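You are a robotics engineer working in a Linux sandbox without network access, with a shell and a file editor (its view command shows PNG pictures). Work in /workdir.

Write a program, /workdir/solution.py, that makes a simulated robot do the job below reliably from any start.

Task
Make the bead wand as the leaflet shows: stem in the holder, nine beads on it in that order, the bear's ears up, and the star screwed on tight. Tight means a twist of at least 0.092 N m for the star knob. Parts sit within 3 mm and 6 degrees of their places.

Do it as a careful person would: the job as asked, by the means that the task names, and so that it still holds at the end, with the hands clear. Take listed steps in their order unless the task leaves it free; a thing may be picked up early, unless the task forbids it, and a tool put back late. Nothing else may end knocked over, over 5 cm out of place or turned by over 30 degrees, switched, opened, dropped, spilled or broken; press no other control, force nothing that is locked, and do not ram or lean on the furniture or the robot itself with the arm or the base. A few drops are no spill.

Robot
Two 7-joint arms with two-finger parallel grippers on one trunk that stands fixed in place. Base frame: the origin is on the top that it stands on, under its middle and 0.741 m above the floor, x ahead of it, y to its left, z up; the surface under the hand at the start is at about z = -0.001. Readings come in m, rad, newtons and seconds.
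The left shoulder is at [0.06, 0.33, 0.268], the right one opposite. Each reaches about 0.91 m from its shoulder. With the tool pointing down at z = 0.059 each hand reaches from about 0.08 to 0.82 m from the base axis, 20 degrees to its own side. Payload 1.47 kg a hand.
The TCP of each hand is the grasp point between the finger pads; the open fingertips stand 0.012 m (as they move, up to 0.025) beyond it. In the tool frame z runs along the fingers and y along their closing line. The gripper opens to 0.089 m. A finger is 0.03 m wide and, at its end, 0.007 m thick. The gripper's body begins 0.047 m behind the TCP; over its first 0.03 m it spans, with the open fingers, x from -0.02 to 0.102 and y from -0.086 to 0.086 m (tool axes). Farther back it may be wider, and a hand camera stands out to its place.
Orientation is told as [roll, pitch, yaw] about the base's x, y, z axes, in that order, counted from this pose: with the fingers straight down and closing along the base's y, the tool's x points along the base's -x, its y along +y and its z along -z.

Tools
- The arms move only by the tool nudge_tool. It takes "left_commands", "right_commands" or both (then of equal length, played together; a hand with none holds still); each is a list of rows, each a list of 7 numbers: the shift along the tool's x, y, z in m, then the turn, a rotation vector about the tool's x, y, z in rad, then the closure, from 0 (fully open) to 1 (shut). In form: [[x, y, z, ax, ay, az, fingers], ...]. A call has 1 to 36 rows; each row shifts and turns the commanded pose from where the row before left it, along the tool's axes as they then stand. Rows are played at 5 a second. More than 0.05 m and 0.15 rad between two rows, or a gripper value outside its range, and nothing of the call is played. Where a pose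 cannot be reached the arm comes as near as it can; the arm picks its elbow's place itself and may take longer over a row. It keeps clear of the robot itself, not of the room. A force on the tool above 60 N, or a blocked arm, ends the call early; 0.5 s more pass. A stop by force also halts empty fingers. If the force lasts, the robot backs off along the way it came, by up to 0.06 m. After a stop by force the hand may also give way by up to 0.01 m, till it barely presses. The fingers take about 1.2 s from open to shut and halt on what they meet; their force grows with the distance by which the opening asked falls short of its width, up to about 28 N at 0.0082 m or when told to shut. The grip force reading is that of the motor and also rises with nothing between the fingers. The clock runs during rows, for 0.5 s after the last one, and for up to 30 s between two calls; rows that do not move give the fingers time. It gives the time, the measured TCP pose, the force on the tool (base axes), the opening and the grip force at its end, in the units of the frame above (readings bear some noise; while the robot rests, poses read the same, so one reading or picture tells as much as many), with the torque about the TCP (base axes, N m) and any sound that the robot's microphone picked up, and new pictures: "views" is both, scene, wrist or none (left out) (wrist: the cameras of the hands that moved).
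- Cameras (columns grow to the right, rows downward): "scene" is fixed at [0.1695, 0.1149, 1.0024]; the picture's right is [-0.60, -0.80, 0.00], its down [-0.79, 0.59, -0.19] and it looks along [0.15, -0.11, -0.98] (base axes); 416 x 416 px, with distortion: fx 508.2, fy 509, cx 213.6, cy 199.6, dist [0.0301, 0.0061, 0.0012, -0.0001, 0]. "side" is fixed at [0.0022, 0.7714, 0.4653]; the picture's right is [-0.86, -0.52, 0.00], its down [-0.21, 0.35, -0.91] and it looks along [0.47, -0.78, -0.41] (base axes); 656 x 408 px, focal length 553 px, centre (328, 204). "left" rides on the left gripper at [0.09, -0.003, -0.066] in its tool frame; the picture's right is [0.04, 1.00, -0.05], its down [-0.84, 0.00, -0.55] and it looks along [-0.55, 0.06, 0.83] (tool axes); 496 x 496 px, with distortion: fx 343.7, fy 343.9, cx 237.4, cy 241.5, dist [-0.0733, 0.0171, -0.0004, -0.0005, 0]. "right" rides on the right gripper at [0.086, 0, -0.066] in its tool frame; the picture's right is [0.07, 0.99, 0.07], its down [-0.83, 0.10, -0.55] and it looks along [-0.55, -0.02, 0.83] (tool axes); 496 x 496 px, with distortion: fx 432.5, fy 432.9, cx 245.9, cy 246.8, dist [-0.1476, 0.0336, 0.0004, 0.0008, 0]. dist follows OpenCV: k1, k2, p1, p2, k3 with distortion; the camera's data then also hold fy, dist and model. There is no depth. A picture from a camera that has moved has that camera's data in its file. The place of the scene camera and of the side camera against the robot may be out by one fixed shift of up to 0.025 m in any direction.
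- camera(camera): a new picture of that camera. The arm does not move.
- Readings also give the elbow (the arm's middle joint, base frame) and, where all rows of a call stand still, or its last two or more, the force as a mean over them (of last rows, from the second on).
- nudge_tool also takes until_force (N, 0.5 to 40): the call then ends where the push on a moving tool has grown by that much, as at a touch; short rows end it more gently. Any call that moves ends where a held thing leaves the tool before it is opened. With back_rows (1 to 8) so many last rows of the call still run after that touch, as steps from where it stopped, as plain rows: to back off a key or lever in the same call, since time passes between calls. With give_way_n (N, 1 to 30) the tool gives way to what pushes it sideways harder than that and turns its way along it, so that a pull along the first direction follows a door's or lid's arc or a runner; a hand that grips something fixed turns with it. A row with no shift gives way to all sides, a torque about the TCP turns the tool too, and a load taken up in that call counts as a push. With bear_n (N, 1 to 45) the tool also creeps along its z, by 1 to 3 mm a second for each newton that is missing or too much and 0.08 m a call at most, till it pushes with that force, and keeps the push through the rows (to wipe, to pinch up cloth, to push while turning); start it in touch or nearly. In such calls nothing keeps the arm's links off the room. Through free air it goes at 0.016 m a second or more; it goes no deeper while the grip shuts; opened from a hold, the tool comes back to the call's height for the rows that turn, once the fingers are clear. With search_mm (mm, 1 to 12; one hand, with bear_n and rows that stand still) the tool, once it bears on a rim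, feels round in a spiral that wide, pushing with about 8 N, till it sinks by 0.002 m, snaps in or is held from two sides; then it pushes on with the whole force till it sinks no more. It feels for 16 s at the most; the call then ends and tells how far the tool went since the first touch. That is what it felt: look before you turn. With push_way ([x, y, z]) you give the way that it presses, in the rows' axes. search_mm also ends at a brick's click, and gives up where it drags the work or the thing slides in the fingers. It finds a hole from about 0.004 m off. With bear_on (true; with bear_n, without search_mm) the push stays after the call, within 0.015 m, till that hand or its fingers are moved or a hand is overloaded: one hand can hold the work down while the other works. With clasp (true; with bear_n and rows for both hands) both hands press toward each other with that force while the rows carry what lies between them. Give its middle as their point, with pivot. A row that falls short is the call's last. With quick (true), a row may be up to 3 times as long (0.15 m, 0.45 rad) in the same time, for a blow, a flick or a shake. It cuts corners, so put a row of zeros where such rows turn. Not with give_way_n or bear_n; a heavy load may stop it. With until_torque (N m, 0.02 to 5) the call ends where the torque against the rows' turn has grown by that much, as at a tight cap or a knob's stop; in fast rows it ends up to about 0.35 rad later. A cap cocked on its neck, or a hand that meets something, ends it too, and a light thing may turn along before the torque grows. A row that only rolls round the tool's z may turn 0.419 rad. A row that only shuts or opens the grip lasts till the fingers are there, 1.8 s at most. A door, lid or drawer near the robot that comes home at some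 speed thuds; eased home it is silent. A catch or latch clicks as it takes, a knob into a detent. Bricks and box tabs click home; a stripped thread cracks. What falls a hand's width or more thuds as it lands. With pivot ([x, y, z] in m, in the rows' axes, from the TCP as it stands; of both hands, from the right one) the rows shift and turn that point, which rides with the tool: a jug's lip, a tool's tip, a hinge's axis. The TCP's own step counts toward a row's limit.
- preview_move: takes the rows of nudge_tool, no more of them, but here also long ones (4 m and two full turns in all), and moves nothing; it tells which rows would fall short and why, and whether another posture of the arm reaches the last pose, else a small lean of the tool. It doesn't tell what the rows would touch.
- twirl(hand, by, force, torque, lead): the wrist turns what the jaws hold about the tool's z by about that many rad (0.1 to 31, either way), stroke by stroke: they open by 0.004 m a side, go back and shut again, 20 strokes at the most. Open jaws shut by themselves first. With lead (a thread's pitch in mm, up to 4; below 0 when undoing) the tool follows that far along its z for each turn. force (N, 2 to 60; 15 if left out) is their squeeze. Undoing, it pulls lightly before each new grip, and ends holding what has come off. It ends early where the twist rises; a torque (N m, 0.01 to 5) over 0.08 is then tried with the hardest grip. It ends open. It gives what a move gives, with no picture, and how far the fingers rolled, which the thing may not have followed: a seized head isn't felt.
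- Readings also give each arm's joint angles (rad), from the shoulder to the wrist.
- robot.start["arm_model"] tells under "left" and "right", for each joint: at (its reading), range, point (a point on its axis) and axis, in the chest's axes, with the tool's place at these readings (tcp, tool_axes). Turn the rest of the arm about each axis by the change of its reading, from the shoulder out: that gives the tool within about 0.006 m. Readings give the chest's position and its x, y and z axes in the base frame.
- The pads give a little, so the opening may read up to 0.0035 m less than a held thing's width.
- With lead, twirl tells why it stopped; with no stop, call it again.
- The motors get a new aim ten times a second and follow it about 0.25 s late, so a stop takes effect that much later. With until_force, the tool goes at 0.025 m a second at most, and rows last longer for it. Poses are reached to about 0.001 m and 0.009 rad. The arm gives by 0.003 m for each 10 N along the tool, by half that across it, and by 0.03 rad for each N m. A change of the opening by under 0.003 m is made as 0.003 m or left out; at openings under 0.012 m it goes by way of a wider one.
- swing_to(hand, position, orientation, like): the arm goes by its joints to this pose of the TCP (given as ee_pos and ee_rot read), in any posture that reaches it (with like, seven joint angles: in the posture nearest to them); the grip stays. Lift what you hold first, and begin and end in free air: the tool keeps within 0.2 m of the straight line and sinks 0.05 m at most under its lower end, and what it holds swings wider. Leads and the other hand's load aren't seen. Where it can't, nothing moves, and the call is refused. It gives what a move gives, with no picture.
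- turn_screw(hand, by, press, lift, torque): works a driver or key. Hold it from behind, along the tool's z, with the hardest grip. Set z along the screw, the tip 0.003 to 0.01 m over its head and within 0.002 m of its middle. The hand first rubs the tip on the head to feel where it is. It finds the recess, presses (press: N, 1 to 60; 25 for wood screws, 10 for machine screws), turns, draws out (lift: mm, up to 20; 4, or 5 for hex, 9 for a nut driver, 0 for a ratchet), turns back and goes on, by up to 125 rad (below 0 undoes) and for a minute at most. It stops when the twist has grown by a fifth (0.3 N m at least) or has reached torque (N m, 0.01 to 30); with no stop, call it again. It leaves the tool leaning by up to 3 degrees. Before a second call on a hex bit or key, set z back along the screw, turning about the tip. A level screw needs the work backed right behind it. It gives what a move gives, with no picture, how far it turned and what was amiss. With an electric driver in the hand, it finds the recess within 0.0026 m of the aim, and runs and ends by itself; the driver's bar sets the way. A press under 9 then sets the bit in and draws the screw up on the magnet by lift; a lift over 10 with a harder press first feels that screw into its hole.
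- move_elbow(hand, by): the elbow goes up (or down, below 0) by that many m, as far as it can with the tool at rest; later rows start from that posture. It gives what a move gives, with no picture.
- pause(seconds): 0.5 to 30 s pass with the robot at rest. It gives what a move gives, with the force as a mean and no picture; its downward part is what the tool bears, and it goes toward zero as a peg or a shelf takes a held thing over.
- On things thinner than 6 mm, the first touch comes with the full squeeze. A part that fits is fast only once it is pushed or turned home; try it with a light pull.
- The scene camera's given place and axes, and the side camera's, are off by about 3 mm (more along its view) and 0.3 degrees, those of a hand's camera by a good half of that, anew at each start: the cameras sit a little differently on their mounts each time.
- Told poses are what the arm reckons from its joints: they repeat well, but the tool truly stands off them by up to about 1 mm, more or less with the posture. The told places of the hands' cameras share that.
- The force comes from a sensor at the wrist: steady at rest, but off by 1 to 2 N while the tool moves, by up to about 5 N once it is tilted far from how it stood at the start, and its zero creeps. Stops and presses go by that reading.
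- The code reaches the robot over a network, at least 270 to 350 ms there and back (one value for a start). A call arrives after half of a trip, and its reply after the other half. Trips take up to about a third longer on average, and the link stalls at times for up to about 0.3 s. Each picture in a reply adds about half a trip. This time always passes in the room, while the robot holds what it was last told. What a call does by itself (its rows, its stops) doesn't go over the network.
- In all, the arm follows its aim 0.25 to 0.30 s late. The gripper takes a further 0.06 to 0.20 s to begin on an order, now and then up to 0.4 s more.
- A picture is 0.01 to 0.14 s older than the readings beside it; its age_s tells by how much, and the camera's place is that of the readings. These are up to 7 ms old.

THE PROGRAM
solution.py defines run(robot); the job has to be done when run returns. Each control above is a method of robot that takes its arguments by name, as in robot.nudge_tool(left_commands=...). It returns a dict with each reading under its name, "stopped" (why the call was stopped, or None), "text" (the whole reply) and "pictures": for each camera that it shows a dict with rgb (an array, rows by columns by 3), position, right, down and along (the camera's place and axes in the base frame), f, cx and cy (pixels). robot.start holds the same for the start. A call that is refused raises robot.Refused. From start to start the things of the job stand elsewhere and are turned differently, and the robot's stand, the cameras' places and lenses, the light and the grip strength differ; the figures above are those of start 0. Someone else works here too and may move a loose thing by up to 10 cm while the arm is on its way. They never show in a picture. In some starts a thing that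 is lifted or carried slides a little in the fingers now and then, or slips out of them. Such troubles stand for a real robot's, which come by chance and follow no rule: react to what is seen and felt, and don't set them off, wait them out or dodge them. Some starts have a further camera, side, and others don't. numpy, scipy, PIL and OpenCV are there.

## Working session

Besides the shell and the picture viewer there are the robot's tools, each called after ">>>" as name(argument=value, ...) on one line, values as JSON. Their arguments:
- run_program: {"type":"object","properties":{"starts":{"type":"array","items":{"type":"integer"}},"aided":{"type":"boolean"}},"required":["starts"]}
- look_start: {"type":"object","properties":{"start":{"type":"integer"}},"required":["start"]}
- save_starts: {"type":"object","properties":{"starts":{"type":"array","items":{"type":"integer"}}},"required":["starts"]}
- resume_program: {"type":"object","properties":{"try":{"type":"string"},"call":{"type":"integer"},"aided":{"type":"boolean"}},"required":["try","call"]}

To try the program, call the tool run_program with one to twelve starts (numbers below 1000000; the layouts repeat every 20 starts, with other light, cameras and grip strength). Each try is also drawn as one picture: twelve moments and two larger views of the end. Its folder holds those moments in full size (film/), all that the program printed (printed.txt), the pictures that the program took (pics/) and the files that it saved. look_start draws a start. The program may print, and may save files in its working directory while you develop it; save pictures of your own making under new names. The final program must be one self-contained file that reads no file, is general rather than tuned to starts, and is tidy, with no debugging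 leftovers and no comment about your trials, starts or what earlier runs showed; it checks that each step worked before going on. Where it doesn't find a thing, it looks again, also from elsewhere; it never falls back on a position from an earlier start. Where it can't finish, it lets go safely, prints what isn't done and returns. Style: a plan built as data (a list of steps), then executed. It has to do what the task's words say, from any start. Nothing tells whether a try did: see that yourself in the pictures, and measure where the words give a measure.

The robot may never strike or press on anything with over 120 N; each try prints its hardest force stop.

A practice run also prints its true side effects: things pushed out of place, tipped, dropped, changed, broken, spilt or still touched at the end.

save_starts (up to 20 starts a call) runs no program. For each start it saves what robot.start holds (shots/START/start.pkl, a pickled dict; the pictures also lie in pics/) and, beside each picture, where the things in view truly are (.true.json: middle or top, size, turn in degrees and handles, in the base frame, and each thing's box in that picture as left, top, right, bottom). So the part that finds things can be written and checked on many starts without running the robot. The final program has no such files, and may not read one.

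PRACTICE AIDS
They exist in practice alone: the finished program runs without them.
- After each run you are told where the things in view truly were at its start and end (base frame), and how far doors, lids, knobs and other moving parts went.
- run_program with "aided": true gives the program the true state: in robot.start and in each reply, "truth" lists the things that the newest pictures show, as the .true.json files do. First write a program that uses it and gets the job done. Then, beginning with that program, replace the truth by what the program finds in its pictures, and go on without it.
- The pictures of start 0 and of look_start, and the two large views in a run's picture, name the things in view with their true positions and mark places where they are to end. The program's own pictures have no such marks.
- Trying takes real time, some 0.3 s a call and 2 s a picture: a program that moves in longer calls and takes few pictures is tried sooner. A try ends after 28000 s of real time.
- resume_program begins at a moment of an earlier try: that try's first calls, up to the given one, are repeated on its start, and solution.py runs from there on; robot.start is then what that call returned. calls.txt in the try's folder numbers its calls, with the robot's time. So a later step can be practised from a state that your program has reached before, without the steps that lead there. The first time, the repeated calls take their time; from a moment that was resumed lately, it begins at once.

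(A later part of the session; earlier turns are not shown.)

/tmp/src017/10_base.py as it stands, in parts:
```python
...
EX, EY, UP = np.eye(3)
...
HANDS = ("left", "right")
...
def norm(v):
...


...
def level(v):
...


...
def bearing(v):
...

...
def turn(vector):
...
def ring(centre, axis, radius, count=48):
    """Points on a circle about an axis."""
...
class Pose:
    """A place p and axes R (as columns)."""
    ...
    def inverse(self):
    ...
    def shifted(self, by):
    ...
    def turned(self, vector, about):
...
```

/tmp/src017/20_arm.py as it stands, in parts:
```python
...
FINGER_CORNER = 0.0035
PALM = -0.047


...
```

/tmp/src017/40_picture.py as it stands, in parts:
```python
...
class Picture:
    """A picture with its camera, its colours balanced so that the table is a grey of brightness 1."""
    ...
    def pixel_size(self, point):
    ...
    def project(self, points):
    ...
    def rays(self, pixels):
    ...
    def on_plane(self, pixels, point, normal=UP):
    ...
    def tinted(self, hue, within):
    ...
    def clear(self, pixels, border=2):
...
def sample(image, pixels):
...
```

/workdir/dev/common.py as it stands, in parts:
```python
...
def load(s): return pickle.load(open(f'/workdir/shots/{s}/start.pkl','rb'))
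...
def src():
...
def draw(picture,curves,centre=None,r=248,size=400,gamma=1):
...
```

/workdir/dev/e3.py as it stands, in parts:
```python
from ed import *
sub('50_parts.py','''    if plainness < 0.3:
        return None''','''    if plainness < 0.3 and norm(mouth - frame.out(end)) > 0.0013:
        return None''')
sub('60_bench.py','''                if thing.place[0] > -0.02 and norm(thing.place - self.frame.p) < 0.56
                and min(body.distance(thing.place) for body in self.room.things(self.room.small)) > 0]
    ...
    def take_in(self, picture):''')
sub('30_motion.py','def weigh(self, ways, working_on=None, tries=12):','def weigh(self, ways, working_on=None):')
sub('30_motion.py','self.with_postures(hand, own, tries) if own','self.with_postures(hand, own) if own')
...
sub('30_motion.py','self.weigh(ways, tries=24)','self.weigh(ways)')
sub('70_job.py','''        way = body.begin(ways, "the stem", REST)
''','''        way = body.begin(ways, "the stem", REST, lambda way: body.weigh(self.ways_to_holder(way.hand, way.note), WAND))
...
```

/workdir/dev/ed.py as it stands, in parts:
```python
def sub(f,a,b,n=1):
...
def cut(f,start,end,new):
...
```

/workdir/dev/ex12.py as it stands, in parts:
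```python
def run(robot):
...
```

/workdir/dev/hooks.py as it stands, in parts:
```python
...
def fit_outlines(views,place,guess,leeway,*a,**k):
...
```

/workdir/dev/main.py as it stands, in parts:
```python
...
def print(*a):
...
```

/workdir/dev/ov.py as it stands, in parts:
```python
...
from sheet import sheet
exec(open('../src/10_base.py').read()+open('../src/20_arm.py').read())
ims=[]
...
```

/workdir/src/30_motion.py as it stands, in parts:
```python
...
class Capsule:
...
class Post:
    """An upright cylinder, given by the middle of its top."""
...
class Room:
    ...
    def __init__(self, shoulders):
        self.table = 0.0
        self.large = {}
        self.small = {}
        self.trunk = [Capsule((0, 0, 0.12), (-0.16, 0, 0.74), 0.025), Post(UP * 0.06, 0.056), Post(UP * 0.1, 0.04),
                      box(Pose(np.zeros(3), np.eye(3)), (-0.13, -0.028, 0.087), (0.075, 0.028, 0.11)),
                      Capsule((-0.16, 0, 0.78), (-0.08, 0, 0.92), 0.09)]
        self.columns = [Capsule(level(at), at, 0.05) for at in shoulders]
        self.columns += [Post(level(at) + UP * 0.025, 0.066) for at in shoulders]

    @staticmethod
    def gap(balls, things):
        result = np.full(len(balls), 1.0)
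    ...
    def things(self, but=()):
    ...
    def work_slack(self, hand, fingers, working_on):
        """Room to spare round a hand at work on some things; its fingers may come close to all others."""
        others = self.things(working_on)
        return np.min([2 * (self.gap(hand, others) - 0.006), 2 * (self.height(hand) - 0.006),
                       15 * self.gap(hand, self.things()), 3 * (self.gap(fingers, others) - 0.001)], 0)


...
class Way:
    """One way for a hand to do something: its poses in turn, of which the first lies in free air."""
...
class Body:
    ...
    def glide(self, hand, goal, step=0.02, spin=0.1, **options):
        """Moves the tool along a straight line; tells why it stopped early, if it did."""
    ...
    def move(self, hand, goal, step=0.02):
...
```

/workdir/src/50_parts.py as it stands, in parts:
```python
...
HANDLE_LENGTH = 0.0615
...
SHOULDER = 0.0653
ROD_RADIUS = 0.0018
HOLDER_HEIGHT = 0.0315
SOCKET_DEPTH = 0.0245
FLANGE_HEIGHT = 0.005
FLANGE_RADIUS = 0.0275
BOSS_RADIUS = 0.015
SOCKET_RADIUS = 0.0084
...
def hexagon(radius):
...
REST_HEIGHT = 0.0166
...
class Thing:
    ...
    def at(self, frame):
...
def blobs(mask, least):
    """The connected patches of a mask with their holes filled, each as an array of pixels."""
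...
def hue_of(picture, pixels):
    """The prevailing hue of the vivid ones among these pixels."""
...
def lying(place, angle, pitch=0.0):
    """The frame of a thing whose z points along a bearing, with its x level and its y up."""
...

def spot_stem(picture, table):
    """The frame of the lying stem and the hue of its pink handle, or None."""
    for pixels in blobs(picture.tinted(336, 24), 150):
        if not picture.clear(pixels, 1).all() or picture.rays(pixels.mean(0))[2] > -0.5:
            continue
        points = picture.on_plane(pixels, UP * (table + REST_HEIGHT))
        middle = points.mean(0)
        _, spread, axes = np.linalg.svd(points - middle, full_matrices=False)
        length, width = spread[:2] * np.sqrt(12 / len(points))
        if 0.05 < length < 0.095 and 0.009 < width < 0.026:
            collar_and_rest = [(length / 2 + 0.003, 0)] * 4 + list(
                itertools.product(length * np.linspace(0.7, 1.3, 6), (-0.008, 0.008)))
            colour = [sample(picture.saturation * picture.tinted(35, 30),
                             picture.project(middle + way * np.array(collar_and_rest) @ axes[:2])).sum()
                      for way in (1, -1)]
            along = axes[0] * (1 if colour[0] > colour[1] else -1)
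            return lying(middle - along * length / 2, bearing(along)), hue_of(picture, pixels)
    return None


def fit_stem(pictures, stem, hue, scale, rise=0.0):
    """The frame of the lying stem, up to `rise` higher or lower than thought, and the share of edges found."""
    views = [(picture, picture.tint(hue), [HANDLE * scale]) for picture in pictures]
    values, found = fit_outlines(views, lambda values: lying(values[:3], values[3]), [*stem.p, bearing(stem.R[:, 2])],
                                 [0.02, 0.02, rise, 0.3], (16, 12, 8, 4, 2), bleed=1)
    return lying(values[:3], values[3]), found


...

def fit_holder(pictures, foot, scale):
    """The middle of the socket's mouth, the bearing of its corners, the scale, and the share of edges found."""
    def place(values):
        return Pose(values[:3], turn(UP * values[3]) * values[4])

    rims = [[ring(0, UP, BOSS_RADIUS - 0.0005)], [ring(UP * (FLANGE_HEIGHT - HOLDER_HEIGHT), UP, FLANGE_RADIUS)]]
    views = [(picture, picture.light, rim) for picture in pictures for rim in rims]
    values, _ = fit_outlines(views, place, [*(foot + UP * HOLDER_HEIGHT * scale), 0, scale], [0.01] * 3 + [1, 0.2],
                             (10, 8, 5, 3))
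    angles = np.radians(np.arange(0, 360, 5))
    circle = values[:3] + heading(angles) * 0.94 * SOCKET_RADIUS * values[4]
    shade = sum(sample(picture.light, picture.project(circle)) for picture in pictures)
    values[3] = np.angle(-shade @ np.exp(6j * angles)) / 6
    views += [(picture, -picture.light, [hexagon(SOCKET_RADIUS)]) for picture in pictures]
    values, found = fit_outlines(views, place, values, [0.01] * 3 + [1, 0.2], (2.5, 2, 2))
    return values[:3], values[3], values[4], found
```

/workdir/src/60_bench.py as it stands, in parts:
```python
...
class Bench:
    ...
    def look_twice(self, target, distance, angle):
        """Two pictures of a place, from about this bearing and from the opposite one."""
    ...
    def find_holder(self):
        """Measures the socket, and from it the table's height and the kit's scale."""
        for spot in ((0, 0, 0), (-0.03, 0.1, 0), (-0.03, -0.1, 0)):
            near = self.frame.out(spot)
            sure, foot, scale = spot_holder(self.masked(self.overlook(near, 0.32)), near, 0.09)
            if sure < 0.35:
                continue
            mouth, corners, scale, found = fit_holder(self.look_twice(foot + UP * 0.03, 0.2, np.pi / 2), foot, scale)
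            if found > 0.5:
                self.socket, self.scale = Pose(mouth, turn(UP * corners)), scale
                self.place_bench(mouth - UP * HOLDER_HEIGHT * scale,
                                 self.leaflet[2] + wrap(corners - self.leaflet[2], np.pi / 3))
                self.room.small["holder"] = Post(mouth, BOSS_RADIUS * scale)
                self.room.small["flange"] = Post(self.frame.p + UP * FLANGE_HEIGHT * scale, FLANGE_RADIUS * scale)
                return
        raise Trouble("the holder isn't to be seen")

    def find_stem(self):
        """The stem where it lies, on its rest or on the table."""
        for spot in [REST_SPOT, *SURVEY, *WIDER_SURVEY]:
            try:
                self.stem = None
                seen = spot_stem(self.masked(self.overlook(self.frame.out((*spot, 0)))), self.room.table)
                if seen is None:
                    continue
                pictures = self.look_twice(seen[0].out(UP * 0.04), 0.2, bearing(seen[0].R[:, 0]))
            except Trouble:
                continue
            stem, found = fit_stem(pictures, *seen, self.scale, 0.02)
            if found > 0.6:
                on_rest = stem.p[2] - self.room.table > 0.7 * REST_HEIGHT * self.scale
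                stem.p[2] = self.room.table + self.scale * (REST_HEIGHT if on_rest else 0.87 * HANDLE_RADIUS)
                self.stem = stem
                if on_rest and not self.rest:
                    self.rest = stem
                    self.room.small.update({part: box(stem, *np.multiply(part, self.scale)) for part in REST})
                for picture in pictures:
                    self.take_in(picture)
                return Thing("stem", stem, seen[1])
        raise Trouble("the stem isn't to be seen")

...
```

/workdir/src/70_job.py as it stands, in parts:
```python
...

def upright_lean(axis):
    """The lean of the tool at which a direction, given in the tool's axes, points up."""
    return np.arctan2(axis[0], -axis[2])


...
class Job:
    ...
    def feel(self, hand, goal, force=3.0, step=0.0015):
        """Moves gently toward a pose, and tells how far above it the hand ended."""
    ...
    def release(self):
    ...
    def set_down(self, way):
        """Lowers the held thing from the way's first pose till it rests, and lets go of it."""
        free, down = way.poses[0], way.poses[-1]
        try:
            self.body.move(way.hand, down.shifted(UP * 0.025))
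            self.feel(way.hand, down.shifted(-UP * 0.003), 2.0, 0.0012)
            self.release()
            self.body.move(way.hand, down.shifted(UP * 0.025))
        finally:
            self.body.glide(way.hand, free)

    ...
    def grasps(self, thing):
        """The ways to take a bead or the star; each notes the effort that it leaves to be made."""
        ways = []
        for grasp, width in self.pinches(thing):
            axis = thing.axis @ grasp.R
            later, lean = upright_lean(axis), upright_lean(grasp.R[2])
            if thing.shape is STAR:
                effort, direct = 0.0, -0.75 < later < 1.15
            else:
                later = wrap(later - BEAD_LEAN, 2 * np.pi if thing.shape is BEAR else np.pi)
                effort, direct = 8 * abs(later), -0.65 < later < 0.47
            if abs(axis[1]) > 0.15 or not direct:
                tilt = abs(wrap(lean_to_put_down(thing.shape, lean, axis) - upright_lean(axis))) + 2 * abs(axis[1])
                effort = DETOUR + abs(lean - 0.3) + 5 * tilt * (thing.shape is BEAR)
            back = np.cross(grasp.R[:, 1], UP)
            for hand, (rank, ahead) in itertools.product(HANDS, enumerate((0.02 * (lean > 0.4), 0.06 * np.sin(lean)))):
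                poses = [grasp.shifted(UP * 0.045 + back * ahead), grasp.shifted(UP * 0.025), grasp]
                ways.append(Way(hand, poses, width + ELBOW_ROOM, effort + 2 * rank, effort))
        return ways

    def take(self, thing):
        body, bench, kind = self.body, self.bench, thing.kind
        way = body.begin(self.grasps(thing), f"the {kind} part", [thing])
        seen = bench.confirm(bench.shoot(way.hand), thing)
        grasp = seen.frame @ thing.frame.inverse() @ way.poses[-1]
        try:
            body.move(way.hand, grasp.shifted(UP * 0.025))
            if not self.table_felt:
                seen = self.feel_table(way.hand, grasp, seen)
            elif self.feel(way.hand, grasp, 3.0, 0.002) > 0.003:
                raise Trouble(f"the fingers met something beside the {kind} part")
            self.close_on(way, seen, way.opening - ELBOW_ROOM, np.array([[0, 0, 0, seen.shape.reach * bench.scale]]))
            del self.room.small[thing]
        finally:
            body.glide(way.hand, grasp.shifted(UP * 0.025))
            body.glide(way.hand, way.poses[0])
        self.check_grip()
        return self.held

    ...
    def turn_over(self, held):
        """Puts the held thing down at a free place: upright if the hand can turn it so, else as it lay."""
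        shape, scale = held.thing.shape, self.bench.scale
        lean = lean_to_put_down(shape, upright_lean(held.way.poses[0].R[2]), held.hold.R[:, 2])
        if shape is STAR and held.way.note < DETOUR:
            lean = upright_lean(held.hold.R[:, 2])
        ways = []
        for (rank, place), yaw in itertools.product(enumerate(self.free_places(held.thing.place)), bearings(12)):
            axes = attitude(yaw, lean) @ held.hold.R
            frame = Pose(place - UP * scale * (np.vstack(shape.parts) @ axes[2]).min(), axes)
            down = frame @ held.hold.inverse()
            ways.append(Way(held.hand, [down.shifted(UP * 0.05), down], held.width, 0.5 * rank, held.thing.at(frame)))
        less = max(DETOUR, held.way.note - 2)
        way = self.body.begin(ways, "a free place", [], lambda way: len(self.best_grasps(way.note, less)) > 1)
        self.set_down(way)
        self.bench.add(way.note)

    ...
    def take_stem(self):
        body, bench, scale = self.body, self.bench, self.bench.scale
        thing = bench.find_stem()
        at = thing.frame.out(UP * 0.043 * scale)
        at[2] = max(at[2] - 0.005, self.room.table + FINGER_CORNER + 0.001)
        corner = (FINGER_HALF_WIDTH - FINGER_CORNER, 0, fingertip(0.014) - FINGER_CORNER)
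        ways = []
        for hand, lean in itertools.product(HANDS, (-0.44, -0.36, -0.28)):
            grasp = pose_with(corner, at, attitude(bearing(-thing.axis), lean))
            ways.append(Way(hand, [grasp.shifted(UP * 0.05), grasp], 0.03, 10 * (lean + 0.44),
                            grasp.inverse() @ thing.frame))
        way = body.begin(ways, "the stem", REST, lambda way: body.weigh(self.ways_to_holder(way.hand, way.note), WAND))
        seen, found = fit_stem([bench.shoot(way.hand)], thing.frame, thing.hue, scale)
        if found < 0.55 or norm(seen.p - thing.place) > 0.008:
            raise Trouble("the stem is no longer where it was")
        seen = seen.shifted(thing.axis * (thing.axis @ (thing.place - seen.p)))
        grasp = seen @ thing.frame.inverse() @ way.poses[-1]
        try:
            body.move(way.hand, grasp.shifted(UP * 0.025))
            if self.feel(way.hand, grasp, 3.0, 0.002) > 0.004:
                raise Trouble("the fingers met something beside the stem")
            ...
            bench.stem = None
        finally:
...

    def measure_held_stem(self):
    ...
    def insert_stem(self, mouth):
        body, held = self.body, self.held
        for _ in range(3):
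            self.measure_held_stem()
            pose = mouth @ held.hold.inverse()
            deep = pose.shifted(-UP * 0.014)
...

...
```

View /workdir/out/s.png

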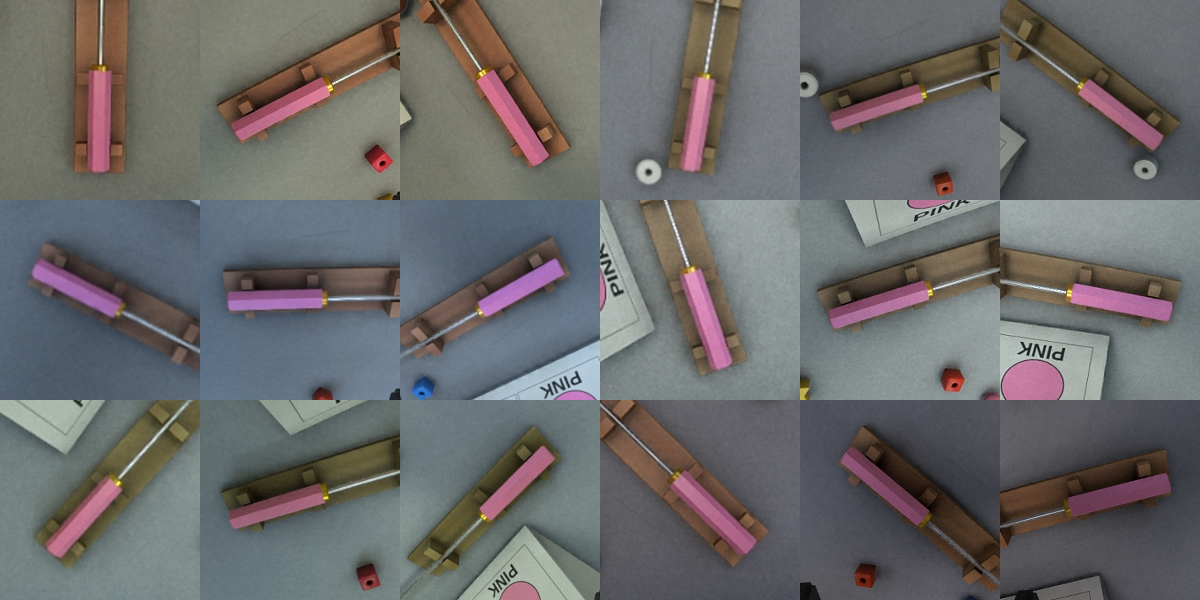

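```bash
cd /workdir/dev && cat > e30.py <<'E'
from ed import *
cut('50_parts.py','def spot_stem(','def fit_stem(','''def spot_stem(picture, table):
    """The frame of the lying stem, from either end of its pink handle, and the handle's hue; or None."""
    for pixels in blobs(picture.tinted(330, 30), 150):
        if not picture.clear(pixels, 1).all() or picture.rays(pixels.mean(0))[2] > -0.5:
            continue
        points = picture.on_plane(pixels, UP * (table + REST_HEIGHT))
        middle = points.mean(0)
        _, spread, (along, _, _) = np.linalg.svd(points - middle, full_matrices=False)
        length, width = spread[:2] * np.sqrt(12 / len(points))
        if 0.05 < length < 0.095 and 0.009 < width < 0.026:
            return lying(middle - along * length / 2, bearing(along)), hue_of(picture, pixels)
    return None


def toward_collar(pictures, stem, scale):
    """The lying stem's frame, with its z toward that end of the handle which bears the yellow collar; or None."""
    collar = scale * np.array(list(itertools.product((-0.003, 0, 0.003), (0.001, 0.004), (0.063, 0.0645))))
    frames = [stem, lying(stem.out(UP * HANDLE_LENGTH * scale), bearing(-stem.R[:, 2]))]
    yellow = [min(sample(picture.saturation * (np.abs(picture.hue - 44) < 18), picture.project(frame.out(collar))).mean()
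                  for picture in pictures) for frame in frames]
    return frames[np.argmax(yellow)] if np.ptp(yellow) > 0.1 else None


''')
sub('50_parts.py','picture.tinted(330, 30), 150','picture.tinted(336, 24), 150')
cut('50_parts.py','def fit_holder(',None,'''def socket_corners(pictures, mouth, scale):
    """The bearing of the socket's corners, from the directions in which the edges round its mouth run."""
    steps = np.linspace(-0.01, 0.01, 81)
    spots, votes = steps + 1j * steps[:, None], 0
    for picture in pictures:
        pixels = picture.project(mouth + scale * np.dstack([spots.real, spots.imag, np.zeros(spots.shape)]))
        along_y, along_x = np.gradient(ndimage.gaussian_filter(sample(picture.light, pixels), 1.2))
        normal = np.arctan2(along_y, along_x)
        out = np.abs((spots * np.exp(-1j * normal)).real)
        on_side = (out > 0.0055) & (out < 0.008) & (out > 0.85 * np.abs(spots))
        votes += np.sum(on_side * np.hypot(along_x, along_y) * np.exp(6j * normal))
    return np.angle(-votes) / 6


def fit_holder(pictures, foot, scale):
    """The middle of the socket's mouth, the bearing of its corners, the scale, and the share of edges found."""
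    def place(values):
        return Pose(values[:3], turn(UP * values[3]) * values[4])

    rims = [[ring(0, UP, BOSS_RADIUS - 0.0005)], [ring(UP * (FLANGE_HEIGHT - HOLDER_HEIGHT), UP, FLANGE_RADIUS)]]
    views, leeway = [(picture, picture.light, rim) for picture in pictures for rim in rims], [0.01] * 3 + [0, 0.2]
    values, _ = fit_outlines(views, place, [*(foot + UP * HOLDER_HEIGHT * scale), 0, scale], leeway, (10, 8, 5, 3))
    values[3] = socket_corners(pictures, values[:3], values[4])
    views += [(picture, -picture.light, [hexagon(SOCKET_RADIUS)]) for picture in pictures]
    values, found = fit_outlines(views, place, values, leeway, (2.5, 2, 2))
    return values[:3], socket_corners(pictures, values[:3], values[4]), values[4], found


''')
sub('60_bench.py','''            if found > 0.6:
                on_rest''','''            stem = toward_collar(pictures, stem, self.scale)
            if stem and found > 0.6:
                on_rest''')
sub('70_job.py','''        for _ in range(3):
            self.measure_held_stem()
            pose = mouth @ held.hold.inverse()''','''        for twist in (0.0, 0.0, 0.1, -0.1):
            self.measure_held_stem()
            pose = mouth.turned(UP * twist, mouth.p) @ held.hold.inverse()''')
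E
python e30.py; cat > t15.py <<'E'
from common import *
exec(src())
def pics(a):
    r=[]
    for d,s,g,h in a['pics']: P=Picture(d,s,g);P.hidden=h;r.append(P)
    return r
R=[]
for a in pickle.load(open('/tmp/stem.pkl','rb')):
    Ps=pics(a);s=a['scale'];seen=spot_stem(Ps[0],a['table'])
    if seen is None: print(a['run'],'none');continue
    for fl in (0,1):
        f=seen[0] if fl else lying(seen[0].out(UP*HANDLE_LENGTH*s),bearing(-seen[0].R[:,2]))
        st,found=fit_stem(Ps[1:],f,seen[1],s,0.02);st=toward_collar(Ps[1:],st,s)
        if st is None: print(a['run'],'undecided');continue
        err=(st.out(UP*0.1*s)-a['true']['centre'])@st.R if a['true'] else np.zeros(3)
        R.append([*err*1e3,found,seen[1]])
R=np.array(R);print(len(R),R.min(0),R.max(0),R.std(0));print(np.sort(R[::2,4]).round())
by={}
for a in pickle.load(open('/tmp/holder.pkl','rb')):
    g=a['guess'];m,c,s,f=fit_holder(pics(a),g[:3]-UP*HOLDER_HEIGHT*g[4],g[4])
    by.setdefault(a['layout'],[]).append([np.degrees(c),s,f,norm(level(m-a['true']))*1e3 if a['true'] is not None else 0])
for k in sorted(by): print(k,np.array(by[k]).T.round(2).tolist())
E
python t15.py
```

```text
110 [ -1.378   -3.8902  -1.492    0.8019 327.0971] [  1.8977   0.8975   2.2881   1.     350.5163] [0.6102 0.8426 0.7622 0.0293 5.8818]
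[327. 328. 329. 332. 333. 334. 334. 334. 335. 335. 336. 336. 337. 337. 337. 337. 338. 338. 338. 339. 340. 340. 341. 341. 341. 341. 342. 342. 342. 342. 342. 343. 343.
 343. 343. 343. 343. 344. 344. 345. 345. 345. 346. 346. 347. 347. 347. 348. 349. 350. 350. 350. 350. 350. 351.]
0 [[-8.51], [1.04], [0.71], [0.04]]
1 [[1.81, 2.29], [1.03, 1.02], [0.81, 0.84], [1.25, 0.52]]
2 [[14.32, 14.52, 14.16], [1.03, 1.03, 1.02], [0.79, 0.81, 0.78], [0.7, 0.51, 0.73]]
3 [[2.66], [1.14], [0.74], [0.53]]
4 [[11.73], [1.18], [0.71], [0.87]]
5 [[-3.83, -3.16], [1.05, 1.04], [0.81, 0.66], [0.61, 0.52]]
6 [[-8.17, -8.86], [1.05, 1.04], [0.81, 0.75], [0.68, 0.41]]
7 [[5.93, 6.24], [1.13, 1.14], [0.8, 0.72], [0.28, 0.27]]
8 [[4.84, 5.07, 4.76, 5.6], [1.14, 1.14, 1.14, 1.14], [0.73, 0.73, 0.76, 0.76], [0.16, 0.31, 0.81, 0.59]]
9 [[0.21, 0.79], [1.05, 1.05], [0.76, 0.77], [0.39, 0.19]]
10 [[-3.6, -3.52], [1.12, 1.12], [0.76, 0.78], [0.85, 1.1]]
11 [[1.79, 1.67], [1.07, 1.06], [0.77, 0.75], [0.43, 0.31]]
12 [[14.03, 13.15], [1.12, 1.13], [0.55, 0.69], [0.55, 0.12]]
13 [[-14.94, -14.96], [1.06, 1.05], [0.76, 0.8], [0.59, 0.69]]
14 [[9.81, 9.68], [1.15, 1.15], [0.71, 0.75], [0.82, 0.76]]
15 [[13.07, 13.04], [1.15, 1.14], [0.77, 0.78], [1.15, 0.62]]
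16 [[-6.52, -6.97], [1.07, 1.07], [0.77, 0.76], [0.59, 1.18]]
17 [[-12.16, -12.82], [1.13, 1.12], [0.76, 0.81], [0.5, 0.0]]
18 [[-10.56, -9.57, -10.3, -9.78], [1.15, 1.16, 1.16, 1.15], [0.75, 0.76, 0.65, 0.75], [0.61, 0.61, 0.25, 0.35]]
19 [[-0.9, -0.11], [1.09, 1.08], [0.68, 0.8], [0.93, 0.27]]
```

```bash
cd /workdir/dev && cat > e31.py <<'E'
from ed import *
sub('50_parts.py','picture.tinted(336, 24), 150','picture.tinted(338, 27), 150')
sub('30_motion.py','''        self.columns += [Post(level(at) + UP * 0.025, 0.066) for at in shoulders]
''','''        self.columns += [Post(level(at) + UP * 0.025, 0.066) for at in shoulders]
        # The robot itself keeps its hands out of a ball round the foot of each arm.
        self.guards = [Capsule(middle, middle, 0.083) for middle in level(shoulders) + (0.005, 0, 0.071)]
''')
sub('30_motion.py','''                       15 * self.gap(hand, self.things()), 3 * (self.gap(fingers, others) - 0.001)], 0)''',
'''                       15 * self.gap(hand, self.things()), 3 * (self.gap(fingers, others) - 0.001),
                       self.gap(np.hstack([hand, fingers]), self.guards)], 0)''')
sub('70_job.py','''        free, down = way.poses[0], way.poses[-1]
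        try:
            self.body.move(way.hand, down.shifted(UP * 0.025))
            self.feel(way.hand, down.shifted(-UP * 0.003), 2.0, 0.0012)
            self.release()
            self.body.move(way.hand, down.shifted(UP * 0.025))''','''        free, near, down = way.poses
        try:
            self.body.move(way.hand, near)
            self.feel(way.hand, down.shifted(-UP * 0.003), 2.0, 0.0012)
            self.release()
            self.body.move(way.hand, near)''')
sub('70_job.py','''            for hand, (rank, ahead) in itertools.product(HANDS, enumerate((0.02 * (lean > 0.4), 0.06 * np.sin(lean)))):
                poses = [grasp.shifted(UP * 0.045 + back * ahead), grasp.shifted(UP * 0.025), grasp]
''','''            approaches = [(0.02 * (lean > 0.4), 0.025), (0.06 * np.sin(lean), 0.025), (0.08 * np.sin(lean), 0.009)]
            for hand, (rank, (behind, above)) in itertools.product(HANDS, enumerate(approaches)):
                poses = [grasp.shifted(UP * 0.045 + back * behind), grasp.shifted(UP * above), grasp]
''')
sub('70_job.py','''        grasp = seen.frame @ thing.frame.inverse() @ way.poses[-1]
        try:
            body.move(way.hand, grasp.shifted(UP * 0.025))''','''        near, grasp = (seen.frame @ thing.frame.inverse() @ pose for pose in way.poses[1:])
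        try:
            body.move(way.hand, near)''')
sub('70_job.py','''            body.glide(way.hand, grasp.shifted(UP * 0.025))
''','''            body.glide(way.hand, near)
''')
sub('70_job.py','''            ways.append(Way(held.hand, [down.shifted(UP * 0.05), down], held.width, 0.5 * rank, held.thing.at(frame)))''',
'''            ways.append(Way(held.hand, from_above(down), held.width, 0.5 * rank, held.thing.at(frame)))''')
sub('70_job.py','''            ways.append(Way(hand, [grasp.shifted(UP * 0.05), grasp], 0.03, 10 * (lean + 0.44),
                            grasp.inverse() @ thing.frame))''','''            ways.append(Way(hand, from_above(grasp), 0.03, 10 * (lean + 0.44), grasp.inverse() @ thing.frame))''')
sub('70_job.py','''        grasp = seen @ thing.frame.inverse() @ way.poses[-1]
        try:
            body.move(way.hand, grasp.shifted(UP * 0.025))''','''        near, grasp = (seen @ thing.frame.inverse() @ pose for pose in way.poses[1:])
        try:
            body.move(way.hand, near)''')
sub('70_job.py','''def upright_lean(axis):''','''def from_above(pose):
    return [pose.shifted(UP * height) for height in (0.05, 0.025, 0.0)]


def upright_lean(axis):''')
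sub('60_bench.py','''        for spot in ((0, 0, 0), (-0.03, 0.1, 0), (-0.03, -0.1, 0)):
            near = self.frame.out(spot)''','''        for aside in (0, 1, -1):
            near = self.frame.out((-0.03 * abs(aside), 0.1 * aside, 0))''')
sub('60_bench.py','''            mouth, corners, scale, found = fit_holder(self.look_twice(foot + UP * 0.03, 0.2, np.pi / 2), foot, scale)
            if found > 0.5:''','''            pictures = self.look_twice(foot + UP * 0.03, 0.2, np.pi / 2 + 0.6 * aside)
            mouth, corners, scale, found = fit_holder(pictures, foot, scale)
            if found > 0.45:''')
E
python e31.py; cat > t16.py <<'E'
from common import *
exec(src())
def pics(a):
    r=[]
    for d,s,g,h in a['pics']: P=Picture(d,s,g);P.hidden=h;r.append(P)
    return r
R=[]
for a in pickle.load(open('/tmp/holder.pkl','rb')):
    g=a['guess'];Ps=pics(a);m,c,s,f=fit_holder(Ps,g[:3]-UP*HOLDER_HEIGHT*g[4],g[4])
    R.append((f,a['run'],[draw(P,[P.project(m+s*hexagon(SOCKET_RADIUS)@turn(UP*c).T)],P.project(m),0.045/P.pixel_size(m),200,0.7) for P in Ps]))
R.sort(key=lambda r:r[0]);print([(round(r[0],2),r[1]) for r in R[:6]]);ims=sum([r[2] for r in R[:6]],[])
cv2.imwrite('/workdir/out/s.png',np.vstack([np.hstack(ims[i:i+6]) for i in range(0,len(ims)//6*6,6)])[...,::-1])
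E
python t16.py; cd ..; cat src/*.py > /tmp/final.py; python -m pyflakes /tmp/final.py 2>&1 | head; awk 'length>120{print FILENAME": "FNR}' src/*.py; python - <<'E'
import re
s=open('/tmp/final.py').read()
for n in set(re.findall(r'^\s*(?:def|class) (\w+)|^([A-Z_]+) =',s,re.M)):
    n=n[0] or n[1]
    if len(re.findall(r'\b'+n+r'\b',s))<2: print('unused',n)
E
```

```text
[(np.float64(0.55), '017_start12'), (np.float64(0.65), '020_start38'), (np.float64(0.66), '021_start45'), (np.float64(0.68), '017_start19'), (np.float64(0.69), '022_start52'), (np.float64(0.71), '021_start40')]
python3.13: No module named pyflakes
src/50_parts.py: 293
unused ROD_RADIUS
unused __matmul__
unused PALM
```

View /workdir/out/s.png

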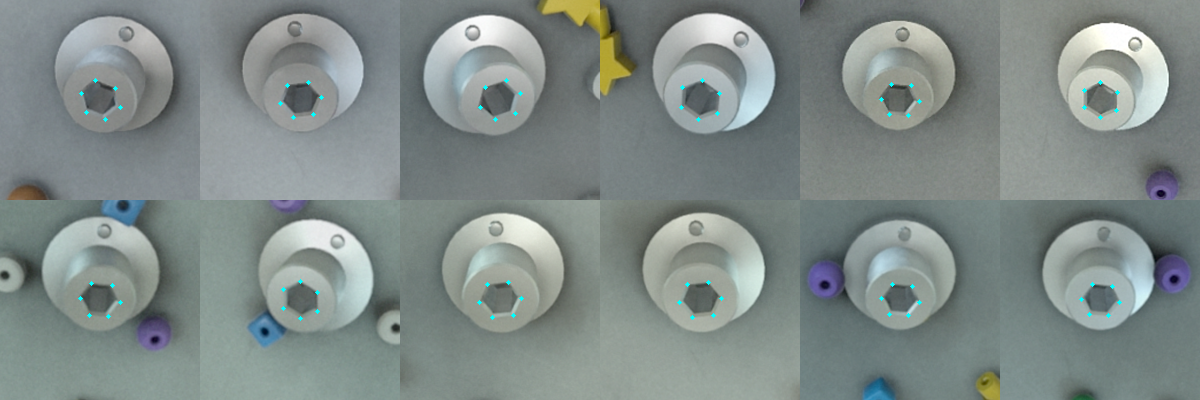

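```bash
cd /workdir/dev && cat > e32.py <<'E'
from ed import *
sub('50_parts.py','ROD_RADIUS = 0.0018\n','')
sub('20_arm.py','PALM = -0.047\n','')
sub('50_parts.py','''    yellow = [min(sample(picture.saturation * (np.abs(picture.hue - 44) < 18), picture.project(frame.out(collar))).mean()
                  for picture in pictures) for frame in frames]
''','''    yellow = np.min([sample(picture.saturation * (np.abs(picture.hue - 44) < 18),
                            picture.project([frame.out(collar) for frame in frames])).mean(1)
                     for picture in pictures], 0)
''')
E
python e32.py; python t15.py | head -1; cd ..; cat src/*.py dev/hooks.py dev/main.py > solution.py; cat dev/dg.py
```

```text
110 [ -1.3831  -3.8884  -1.5049   0.8019 327.1362] [  1.8983   0.9132   2.2849   1.     351.2602] [0.6105 0.8449 0.7597 0.0293 5.9037]
import sys,glob,re,numpy as np
for d in sorted(glob.glob('/workdir/runs/'+sys.argv[1]),key=lambda d:(d.split('_start')[0],int(d.split('start')[1]))):
    print('==',d.split('/')[-1])
    for l in open(d+'/notes.txt'):
        l=l.strip().replace('np.float64','');show=False
        if 'measure_held' in l:
            m=re.search(r'found (\S+) open \S+ err (\[.*\]) tilt (\d+) true (\d+)',l)
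            if m:
                e=np.array(eval(m[2]))+(0,0,4*(' star ' in l));show=float(m[1])<.65 or np.abs(e).max()>1.9 or abs(int(m[3])-int(m[4]))>2
        elif 'stopped' in l: show=not re.search(r'\((take|turn_over|put the stem in the holder)\).*force on the tool changed|torque grew',l)
        elif 'measure_tip' in l: show=np.abs(eval(re.search(r'tip (\[.*?\])',l)[1])[:2]).max()>1.6
        elif 'examine' in l: show='None' in l
        elif ' take ' in l and ' cost ' in l: show=float(re.search(r'cost (\S+)',l)[1])%20>4.5
        elif 'STEP' in l or 'bead_sits' in l or 'stem_stands' in l: show='False' in l
        elif '    (' in l or 'TROUBLE' in l: show=True
        if show: print(' ',l.replace('the force on the tool changed by as much as was asked','force')[:170])
```

>>> run_program(starts=[52,57,78,97,72,63], aided=true)

```text
start 52: the program ran to its end; ended at 888 s after 443 calls; force stops 0; side effects: none; picture: runs/026_start52/film.png
truly, at the start (base frame, m): wand stem middle [0.367, 0.102, 0.014], turned 17.0 degrees; white ring bead middle [0.399, -0.481, 0.0], turned -127.0 degrees; purple round bead middle [0.198, -0.258, 0.003], turned -167.0 degrees; yellow cube bead middle [0.25, -0.151, 0.003], turned -138.0 degrees; pink round bead middle [0.243, -0.002, 0.003], turned -78.0 degrees; bear head bead middle [0.323, -0.184, 0.006], turned 78.0 degrees; green round bead middle [0.207, -0.14, 0.003], turned -97.0 degrees; blue cube bead middle [0.422, -0.145, 0.003], turned -131.0 degrees; pink round bead middle [0.223, 0.064, 0.003], turned 29.0 degrees; white ring bead middle [0.372, -0.19, 0.0], turned 64.0 degrees; star knob middle [0.268, 0.26, 0.002], turned -47.0 degrees; wand leaflet middle [0.543, 0.004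, 0.132], turned -73.0 degrees; orange round bead middle [0.306, -0.295, 0.003], turned -36.0 degrees; white lidded tub middle [0.536, 0.383, 0.026], turned -74.0 degrees; red cube bead middle [0.261, 0.112, 0.003], turned -14.0 degrees; pink lidded tub middle [0.504, 0.477, 0.026], turned -99.0 degrees
truly, at the end (base frame, m): wand stem middle [0.324, -0.082, 0.116], turned -75.0 degrees; white ring bead middle [0.324, -0.081, 0.214], turned -43.0 degrees; purple round bead middle [0.324, -0.082, 0.096], turned -131.0 degrees; yellow cube bead middle [0.324, -0.082, 0.113], turned -156.0 degrees; pink round bead middle [0.324, -0.082, 0.129], turned -75.0 degrees; bear head bead middle [0.324, -0.082, 0.148], turned 67.0 degrees; green round bead middle [0.324, -0.081, 0.167], turned -97.0 degrees; blue cube bead middle [0.324, -0.081, 0.184], turned -68.0 degrees; pink round bead middle [0.324, -0.081, 0.2], turned 3.0 degrees; white ring bead middle [0.323, -0.082, 0.082], turned 88.0 degrees; star knob middle [0.324, -0.082, 0.243], turned 80.0 degrees; orange round bead middle [0.306, -0.295, 0.003], turned -36.0 degrees
The star is tightened with 0.143 N m.
The bead wand is finished.

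start 57: the program ran to its end; ended at 880 s after 429 calls; force stops 0; side effects: none; picture: runs/026_start57/film.png
truly, at the start (base frame, m): wand stem middle [0.377, 0.053, 0.014], turned -10.0 degrees; white ring bead middle [0.343, 0.184, 0.0], turned -159.0 degrees; purple round bead middle [0.148, -0.132, 0.003], turned 9.0 degrees; yellow cube bead middle [0.241, 0.04, 0.003], turned 168.0 degrees; pink round bead middle [0.286, 0.225, 0.003], turned -174.0 degrees; bear head bead middle [0.254, -0.006, 0.006], turned 97.0 degrees; green round bead middle [0.268, -0.323, 0.003], turned -175.0 degrees; blue cube bead middle [0.307, 0.016, 0.003], turned -13.0 degrees; pink round bead middle [0.181, -0.079, 0.003], turned -160.0 degrees; white ring bead middle [0.322, -0.207, 0.0], turned 121.0 degrees; star knob middle [0.209, -0.441, 0.001], turned 16.0 degrees; wand leaflet middle [0.525, -0.045, 0.124], turned -102.0 degrees; red cube bead middle [0.288, 0.099, 0.003], turned -117.0 degrees; yellow lidded tub middle [0.451, -0.614, 0.024], turned -112.0 degrees; orange round bead middle [0.135, -0.284, 0.003], turned -130.0 degrees; white lidded tub middle [0.659, 0.23, 0.024], turned -101.0 degrees
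truly, at the end (base frame, m): wand stem middle [0.257, -0.093, 0.115], turned -99.0 degrees; white ring bead middle [0.257, -0.093, 0.213], turned 174.0 degrees; purple round bead middle [0.257, -0.092, 0.096], turned 9.0 degrees; yellow cube bead middle [0.256, -0.092, 0.112], turned -179.0 degrees; pink round bead middle [0.257, -0.093, 0.199], turned 49.0 degrees; bear head bead middle [0.257, -0.093, 0.147], turned 97.0 degrees; green round bead middle [0.257, -0.092, 0.167], turned 149.0 degrees; blue cube bead middle [0.256, -0.093, 0.183], turned -69.0 degrees; pink round bead middle [0.257, -0.093, 0.128], turned -155.0 degrees; white ring bead middle [0.258, -0.093, 0.082], turned 143.0 degrees; star knob middle [0.257, -0.093, 0.242], turned 21.0 degrees; orange round bead middle [0.135, -0.284, 0.003], turned -130.0 degrees
The star is tightened with 0.152 N m.
The bead wand is finished.

start 78: the program ran to its end; ended at 956 s after 480 calls; force stops 0; side effects: none; picture: runs/026_start78/film.png
truly, at the start (base frame, m): wand stem middle [0.371, 0.039, 0.01], turned -9.0 degrees; white ring bead middle [0.28, -0.229, -0.003], turned 161.0 degrees; purple round bead middle [0.146, -0.102, -0.001], turned 75.0 degrees; yellow cube bead middle [0.161, -0.388, -0.001], turned -34.0 degrees; pink round bead middle [0.171, -0.189, -0.001], turned -125.0 degrees; bear head bead middle [0.085, -0.159, 0.002], turned 7.0 degrees; green round bead middle [0.312, 0.03, -0.001], turned 24.0 degrees; blue cube bead middle [0.209, 0.237, -0.001], turned -51.0 degrees; pink round bead middle [0.374, 0.222, -0.001], turned 79.0 degrees; white ring bead middle [0.316, -0.147, -0.003], turned -167.0 degrees; star knob middle [0.315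, -0.094, -0.002], turned -152.0 degrees; wand leaflet middle [0.512, -0.096, 0.13], turned -98.0 degrees; red cube bead middle [0.287, 0.077, -0.001], turned -75.0 degrees; white lidded tub middle [0.639, 0.233, 0.022], turned -100.0 degrees; pink lidded tub middle [0.659, 0.329, 0.022], turned -114.0 degrees; orange round bead middle [0.142, -0.307, -0.001], turned -149.0 degrees
truly, at the end (base frame, m): wand stem middle [0.257, -0.111, 0.115], turned -107.0 degrees; white ring bead middle [0.257, -0.111, 0.215], turned 175.0 degrees; purple round bead middle [0.257, -0.112, 0.094], turned 74.0 degrees; yellow cube bead middle [0.258, -0.111, 0.111], turned -72.0 degrees; pink round bead middle [0.257, -0.111, 0.128], turned -112.0 degrees; bear head bead middle [0.258, -0.111, 0.148], turned -5.0 degrees; green round bead middle [0.257, -0.111, 0.167], turned -100.0 degrees; blue cube bead middle [0.257, -0.112, 0.184], turned -30.0 degrees; pink round bead middle [0.257, -0.112, 0.201], turned 53.0 degrees; white ring bead middle [0.257, -0.112, 0.08], turned 147.0 degrees; star knob middle [0.257, -0.111, 0.244], turned -109.0 degrees; orange round bead middle [0.142, -0.307, -0.001], turned -149.0 degrees
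thread bead 1: the white part is no longer where it was
The star is tightened with 0.139 N m.
The bead wand is finished.

start 97: the program ran to its end; ended at 931 s after 458 calls; force stops 0; side effects: none; picture: runs/026_start97/film.png
truly, at the start (base frame, m): wand stem middle [0.377, 0.053, 0.014], turned -10.0 degrees; white ring bead middle [0.343, 0.184, 0.0], turned -159.0 degrees; purple round bead middle [0.148, -0.132, 0.003], turned 9.0 degrees; yellow cube bead middle [0.241, 0.04, 0.003], turned 168.0 degrees; pink round bead middle [0.286, 0.225, 0.003], turned -174.0 degrees; bear head bead middle [0.254, -0.006, 0.006], turned 97.0 degrees; green round bead middle [0.268, -0.323, 0.003], turned -175.0 degrees; blue cube bead middle [0.307, 0.016, 0.003], turned -13.0 degrees; pink round bead middle [0.181, -0.079, 0.003], turned -160.0 degrees; white ring bead middle [0.322, -0.207, 0.0], turned 121.0 degrees; star knob middle [0.209, -0.442, 0.001], turned 16.0 degrees; wand leaflet middle [0.525, -0.045, 0.124], turned -102.0 degrees; yellow lidded tub middle [0.451, -0.614, 0.024], turned -112.0 degrees; red cube bead middle [0.288, 0.099, 0.003], turned -117.0 degrees
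truly, at the end (base frame, m): wand stem middle [0.257, -0.093, 0.115], turned -99.0 degrees; white ring bead middle [0.257, -0.093, 0.213], turned 157.0 degrees; purple round bead middle [0.256, -0.093, 0.096], turned 79.0 degrees; yellow cube bead middle [0.258, -0.093, 0.112], turned 159.0 degrees; pink round bead middle [0.257, -0.093, 0.199], turned 62.0 degrees; bear head bead middle [0.256, -0.093, 0.147], turned 101.0 degrees; green round bead middle [0.256, -0.093, 0.167], turned 143.0 degrees; blue cube bead middle [0.256, -0.093, 0.183], turned -67.0 degrees; pink round bead middle [0.257, -0.093, 0.128], turned -166.0 degrees; white ring bead middle [0.257, -0.093, 0.082], turned 154.0 degrees; star knob middle [0.257, -0.093, 0.242], turned -6.0 degrees; orange round bead middle [0.135, -0.284, 0.003], turned -130.0 degrees
thread bead 9: the fingers didn't close on the white part
The star is tightened with 0.153 N m.
The bead wand is finished.

start 72: the program ran to its end; ended at 959 s after 478 calls; force stops 0; side effects: none; picture: runs/026_start72/film.png
truly, at the start (base frame, m): wand stem middle [0.367, 0.102, 0.014], turned 17.0 degrees; white ring bead middle [0.399, -0.481, 0.0], turned -127.0 degrees; purple round bead middle [0.198, -0.258, 0.003], turned -167.0 degrees; yellow cube bead middle [0.25, -0.151, 0.003], turned -138.0 degrees; pink round bead middle [0.243, -0.002, 0.003], turned -78.0 degrees; bear head bead middle [0.323, -0.184, 0.006], turned 78.0 degrees; green round bead middle [0.207, -0.14, 0.003], turned -97.0 degrees; blue cube bead middle [0.422, -0.145, 0.003], turned -131.0 degrees; pink round bead middle [0.223, 0.064, 0.003], turned 29.0 degrees; white ring bead middle [0.372, -0.19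, 0.0], turned 64.0 degrees; star knob middle [0.268, 0.26, 0.002], turned -47.0 degrees; wand leaflet middle [0.543, 0.004, 0.132], turned -73.0 degrees; red cube bead middle [0.261, 0.112, 0.003], turned -14.0 degrees; orange round bead middle [0.306, -0.295, 0.003], turned -36.0 degrees; white lidded tub middle [0.536, 0.383, 0.026], turned -74.0 degrees
truly, at the end (base frame, m): wand stem middle [0.324, -0.082, 0.116], turned -79.0 degrees; white ring bead middle [0.324, -0.081, 0.214], turned -46.0 degrees; purple round bead middle [0.324, -0.081, 0.096], turned 154.0 degrees; yellow cube bead middle [0.323, -0.081, 0.113], turned -161.0 degrees; pink round bead middle [0.324, -0.081, 0.129], turned -61.0 degrees; bear head bead middle [0.324, -0.081, 0.148], turned 97.0 degrees; green round bead middle [0.325, -0.082, 0.167], turned -102.0 degrees; blue cube bead middle [0.324, -0.081, 0.184], turned -75.0 degrees; pink round bead middle [0.325, -0.081, 0.2], turned -25.0 degrees; white ring bead middle [0.324, -0.082, 0.082], turned 69.0 degrees; star knob middle [0.324, -0.082, 0.243], turned 64.0 degrees; orange round bead middle [0.306, -0.295, 0.003], turned -36.0 degrees
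thread bead 1: the fingers didn't close on the white part
solution.py:1207: RuntimeWarning: divide by zero encountered in divide
  brown = sample(tint, picture.project(middle + scale * ears)) / sample(tint, picture.project(middle))
The star is tightened with 0.147 N m.
The bead wand is finished.

start 63: the program ran to its end; ended at 947 s after 458 calls; force stops 0; side effects: none; picture: runs/026_start63/film.png
truly, at the start (base frame, m): wand stem middle [0.392, 0.171, 0.012], turned 3.0 degrees; white ring bead middle [0.259, 0.012, -0.002], turned -144.0 degrees; purple round bead middle [0.297, -0.112, 0.001], turned 134.0 degrees; yellow cube bead middle [0.29, -0.275, 0.001], turned 9.0 degrees; pink round bead middle [0.247, 0.084, 0.001], turned 6.0 degrees; bear head bead middle [0.379, 0.338, 0.004], turned -79.0 degrees; green round bead middle [0.37, 0.006, 0.001], turned -143.0 degrees; blue cube bead middle [0.209, 0.342, 0.001], turned 37.0 degrees; pink round bead middle [0.428, 0.037, 0.001], turned -151.0 degrees; white ring bead middle [0.309, -0.352, -0.002], turned -73.0 degrees; star knob middle [0.353, -0.317, -0.001], turned -95.0 degrees; red cube bead middle [0.296, 0.192, 0.001], turned -89.0 degrees; wand leaflet middle [0.568, 0.026, 0.119], turned -89.0 degrees; orange round bead middle [0.257, -0.2, 0.001], turned -104.0 degrees; white lidded tub middle [0.617, 0.421, 0.022], turned -78.0 degrees; pink lidded tub middle [0.602, 0.507, 0.022], turned -78.0 degrees
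truly, at the end (base frame, m): wand stem middle [0.314, -0.001, 0.116], turned -87.0 degrees; white ring bead middle [0.314, -0.001, 0.081], turned -153.0 degrees; purple round bead middle [0.314, -0.002, 0.095], turned 151.0 degrees; yellow cube bead middle [0.314, -0.001, 0.112], turned 69.0 degrees; pink round bead middle [0.314, -0.002, 0.129], turned 31.0 degrees; bear head bead middle [0.314, -0.001, 0.148], turned -118.0 degrees; green round bead middle [0.315, -0.001, 0.168], turned -153.0 degrees; blue cube bead middle [0.314, -0.002, 0.185], turned 67.0 degrees; pink round bead middle [0.314, -0.001, 0.201], turned 166.0 degrees; white ring bead middle [0.314, -0.001, 0.215], turned -114.0 degrees; star knob middle [0.314, -0.001, 0.245], turned 15.0 degrees; orange round bead middle [0.257, -0.2, 0.001], turned -104.0 degrees; red cube bead middle [0.296, 0.192, 0.001], turned -89.0 degrees
thread bead 7: the fingers didn't close on the blue part
The star is tightened with 0.146 N m.
The bead wand is finished.
```

```bash
cd /workdir/dev && python dg.py '026*' | grep -v "bring_to_rod) nudge_tool stopped in row 1[0-3]" | cut -c1-150 | head -70; cat sh.py lg.py
```

```text
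== 026_start52
  [131] measure_held yellow hold [-10.8, -0.0, 18.0] lean 45.9 found 1.00 open 0.0163 err [0.4, 0.1, -0.2] tilt 0 true 4
== 026_start57
  [51]    (insert_stem) nudge_tool stopped in row 15 (left hand): force
  [336] measure_tip [1.3, 1.8, 1.7] n 10 last [0.8, 0.3, 2.1]
== 026_start63
  [51]    (insert_stem) nudge_tool stopped in row 10 (left hand): force
  [52]    (insert_stem) nudge_tool stopped in row 4 (left hand): force
  [53]    (insert_stem) nudge_tool the left tool went since the first touch: [-0.0008, 0.0004, -0.0003]
  [231] TROUBLE thread bead 7: the fingers didn't close on the blue part
  [234] bead_sits False
  [237] examine ('blue', None)
== 026_start72
  [58]    (insert_stem) nudge_tool stopped in row 11 (right hand): force
  [59]    (insert_stem) nudge_tool stopped in row 4 (right hand): force
  [60]    (insert_stem) nudge_tool the right tool went since the first touch: [-0.0021, -0.0004, -0.0001]
  [81] TROUBLE thread bead 1: the fingers didn't close on the white part
  [84] bead_sits False
  [86] examine ('white', None)
== 026_start78
  [84] TROUBLE thread bead 1: the white part is no longer where it was
  [88] bead_sits False
  [91] examine ('white', None)
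  [107] measure_held white hold [-12.2, -0.1, 22.2] lean 45.7 found 1.00 open 0.0191 err [-0.8, 0.1, 2.1] tilt 0 true 0
  [127] measure_held purple hold [-10.2, -0.0, 20.1] lean 45.7 found 1.00 open 0.0205 err [-0.5, 0.4, 2.0] tilt 0 true 0
  [133] measure_held purple hold [-10.2, -0.0, 20.1] lean 45.7 found 1.00 open 0.0205 err [0.2, 0.4, 2.7] tilt 0 true 0
  [191] measure_held pink hold [-10.3, 0.0, 20.2] lean 45.8 found 0.99 open 0.02 err [-0.3, -0.1, 2.4] tilt 0 true 0
  [226] measure_held brown hold [-8.9, 0.0, 17.5] lean 46.0 found 0.91 open 0.0279 err [-0.7, -0.2, 2.1] tilt 0 true 0
  [300] measure_held pink hold [-10.4, -0.0, 20.1] lean 46.0 found 1.00 open 0.0196 err [-0.3, 1.3, 2.2] tilt 0 true 0
== 026_start97
  [61]    (insert_stem) nudge_tool stopped in row 10 (right hand): force
  [296] TROUBLE thread bead 9: the fingers didn't close on the white part
  [299] bead_sits False
  [303] examine ('white', None)
from common import *
import sys
# sh.py run ncols size [filter: call numbers or tags]
L=runlog(sys.argv[1]);n=int(sys.argv[2]);size=int(sys.argv[3]);sel=sys.argv[4:]
def ok(e):
    if not sel: return True
    for s in sel:
        if '-' in s and s[0].isdigit():
            a,b=s.split('-')
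            if int(a)<=e['n']<=int(b): return True
        elif s==str(e['n']) or (not s.isdigit() and s in e['tag']): return True
P=[(e,c,p) for e,c,p in pics(L) if ok(e)]
def fit(im):
    k=size/max(im.shape[:2]);return cv2.resize(im,None,fx=k,fy=k,interpolation=cv2.INTER_AREA)
sheet([fit(p['rgb']) for e,c,p in P],n,'/workdir/out/s.png',[f"{e['n']} {e['tag']}" for e,c,p in P])
print(len(P))
from common import *
import sys
L=runlog(sys.argv[1]);a,b=map(int,sys.argv[2].split('-'))
for e in L['log']:
    if a<=e['n']<=b:
        k=e['args'];r=e['last'];h=k.get('hand') or k.get('camera') or ('left' if 'left_commands' in k else 'right')
        if h not in('left','right'): print(e['n'],e['name'],h);continue
        rows=np.array(k.get(h+'_commands',np.zeros((0,7))))
        what=e['name'][:6]+(f" {len(rows)}r {np.round(rows[:,:3].sum(0)*1e3,1).tolist()} {np.round(rows[:,3:6].sum(0),2).tolist() if np.abs(rows[:,3:6].sum(0)).max()>.01 else ''} c{rows[-1,6]:.2f}" if len(rows) else '')+' '+' '.join(f'{x}={v}' for x,v in k.items() if not isinstance(v,(list,str)))
        print(e['n'],h[0],what,'->',np.round(np.array(r[h+'_ee_pos'])*1e3,1).tolist(),r[h+'_ee_rot'],'o',r[h+'_opening'],'F',r[h+'_ft_force'],'T',r[h+'_wrist_torque'],'STOP' if e['reply']['stopped'] else '')
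```

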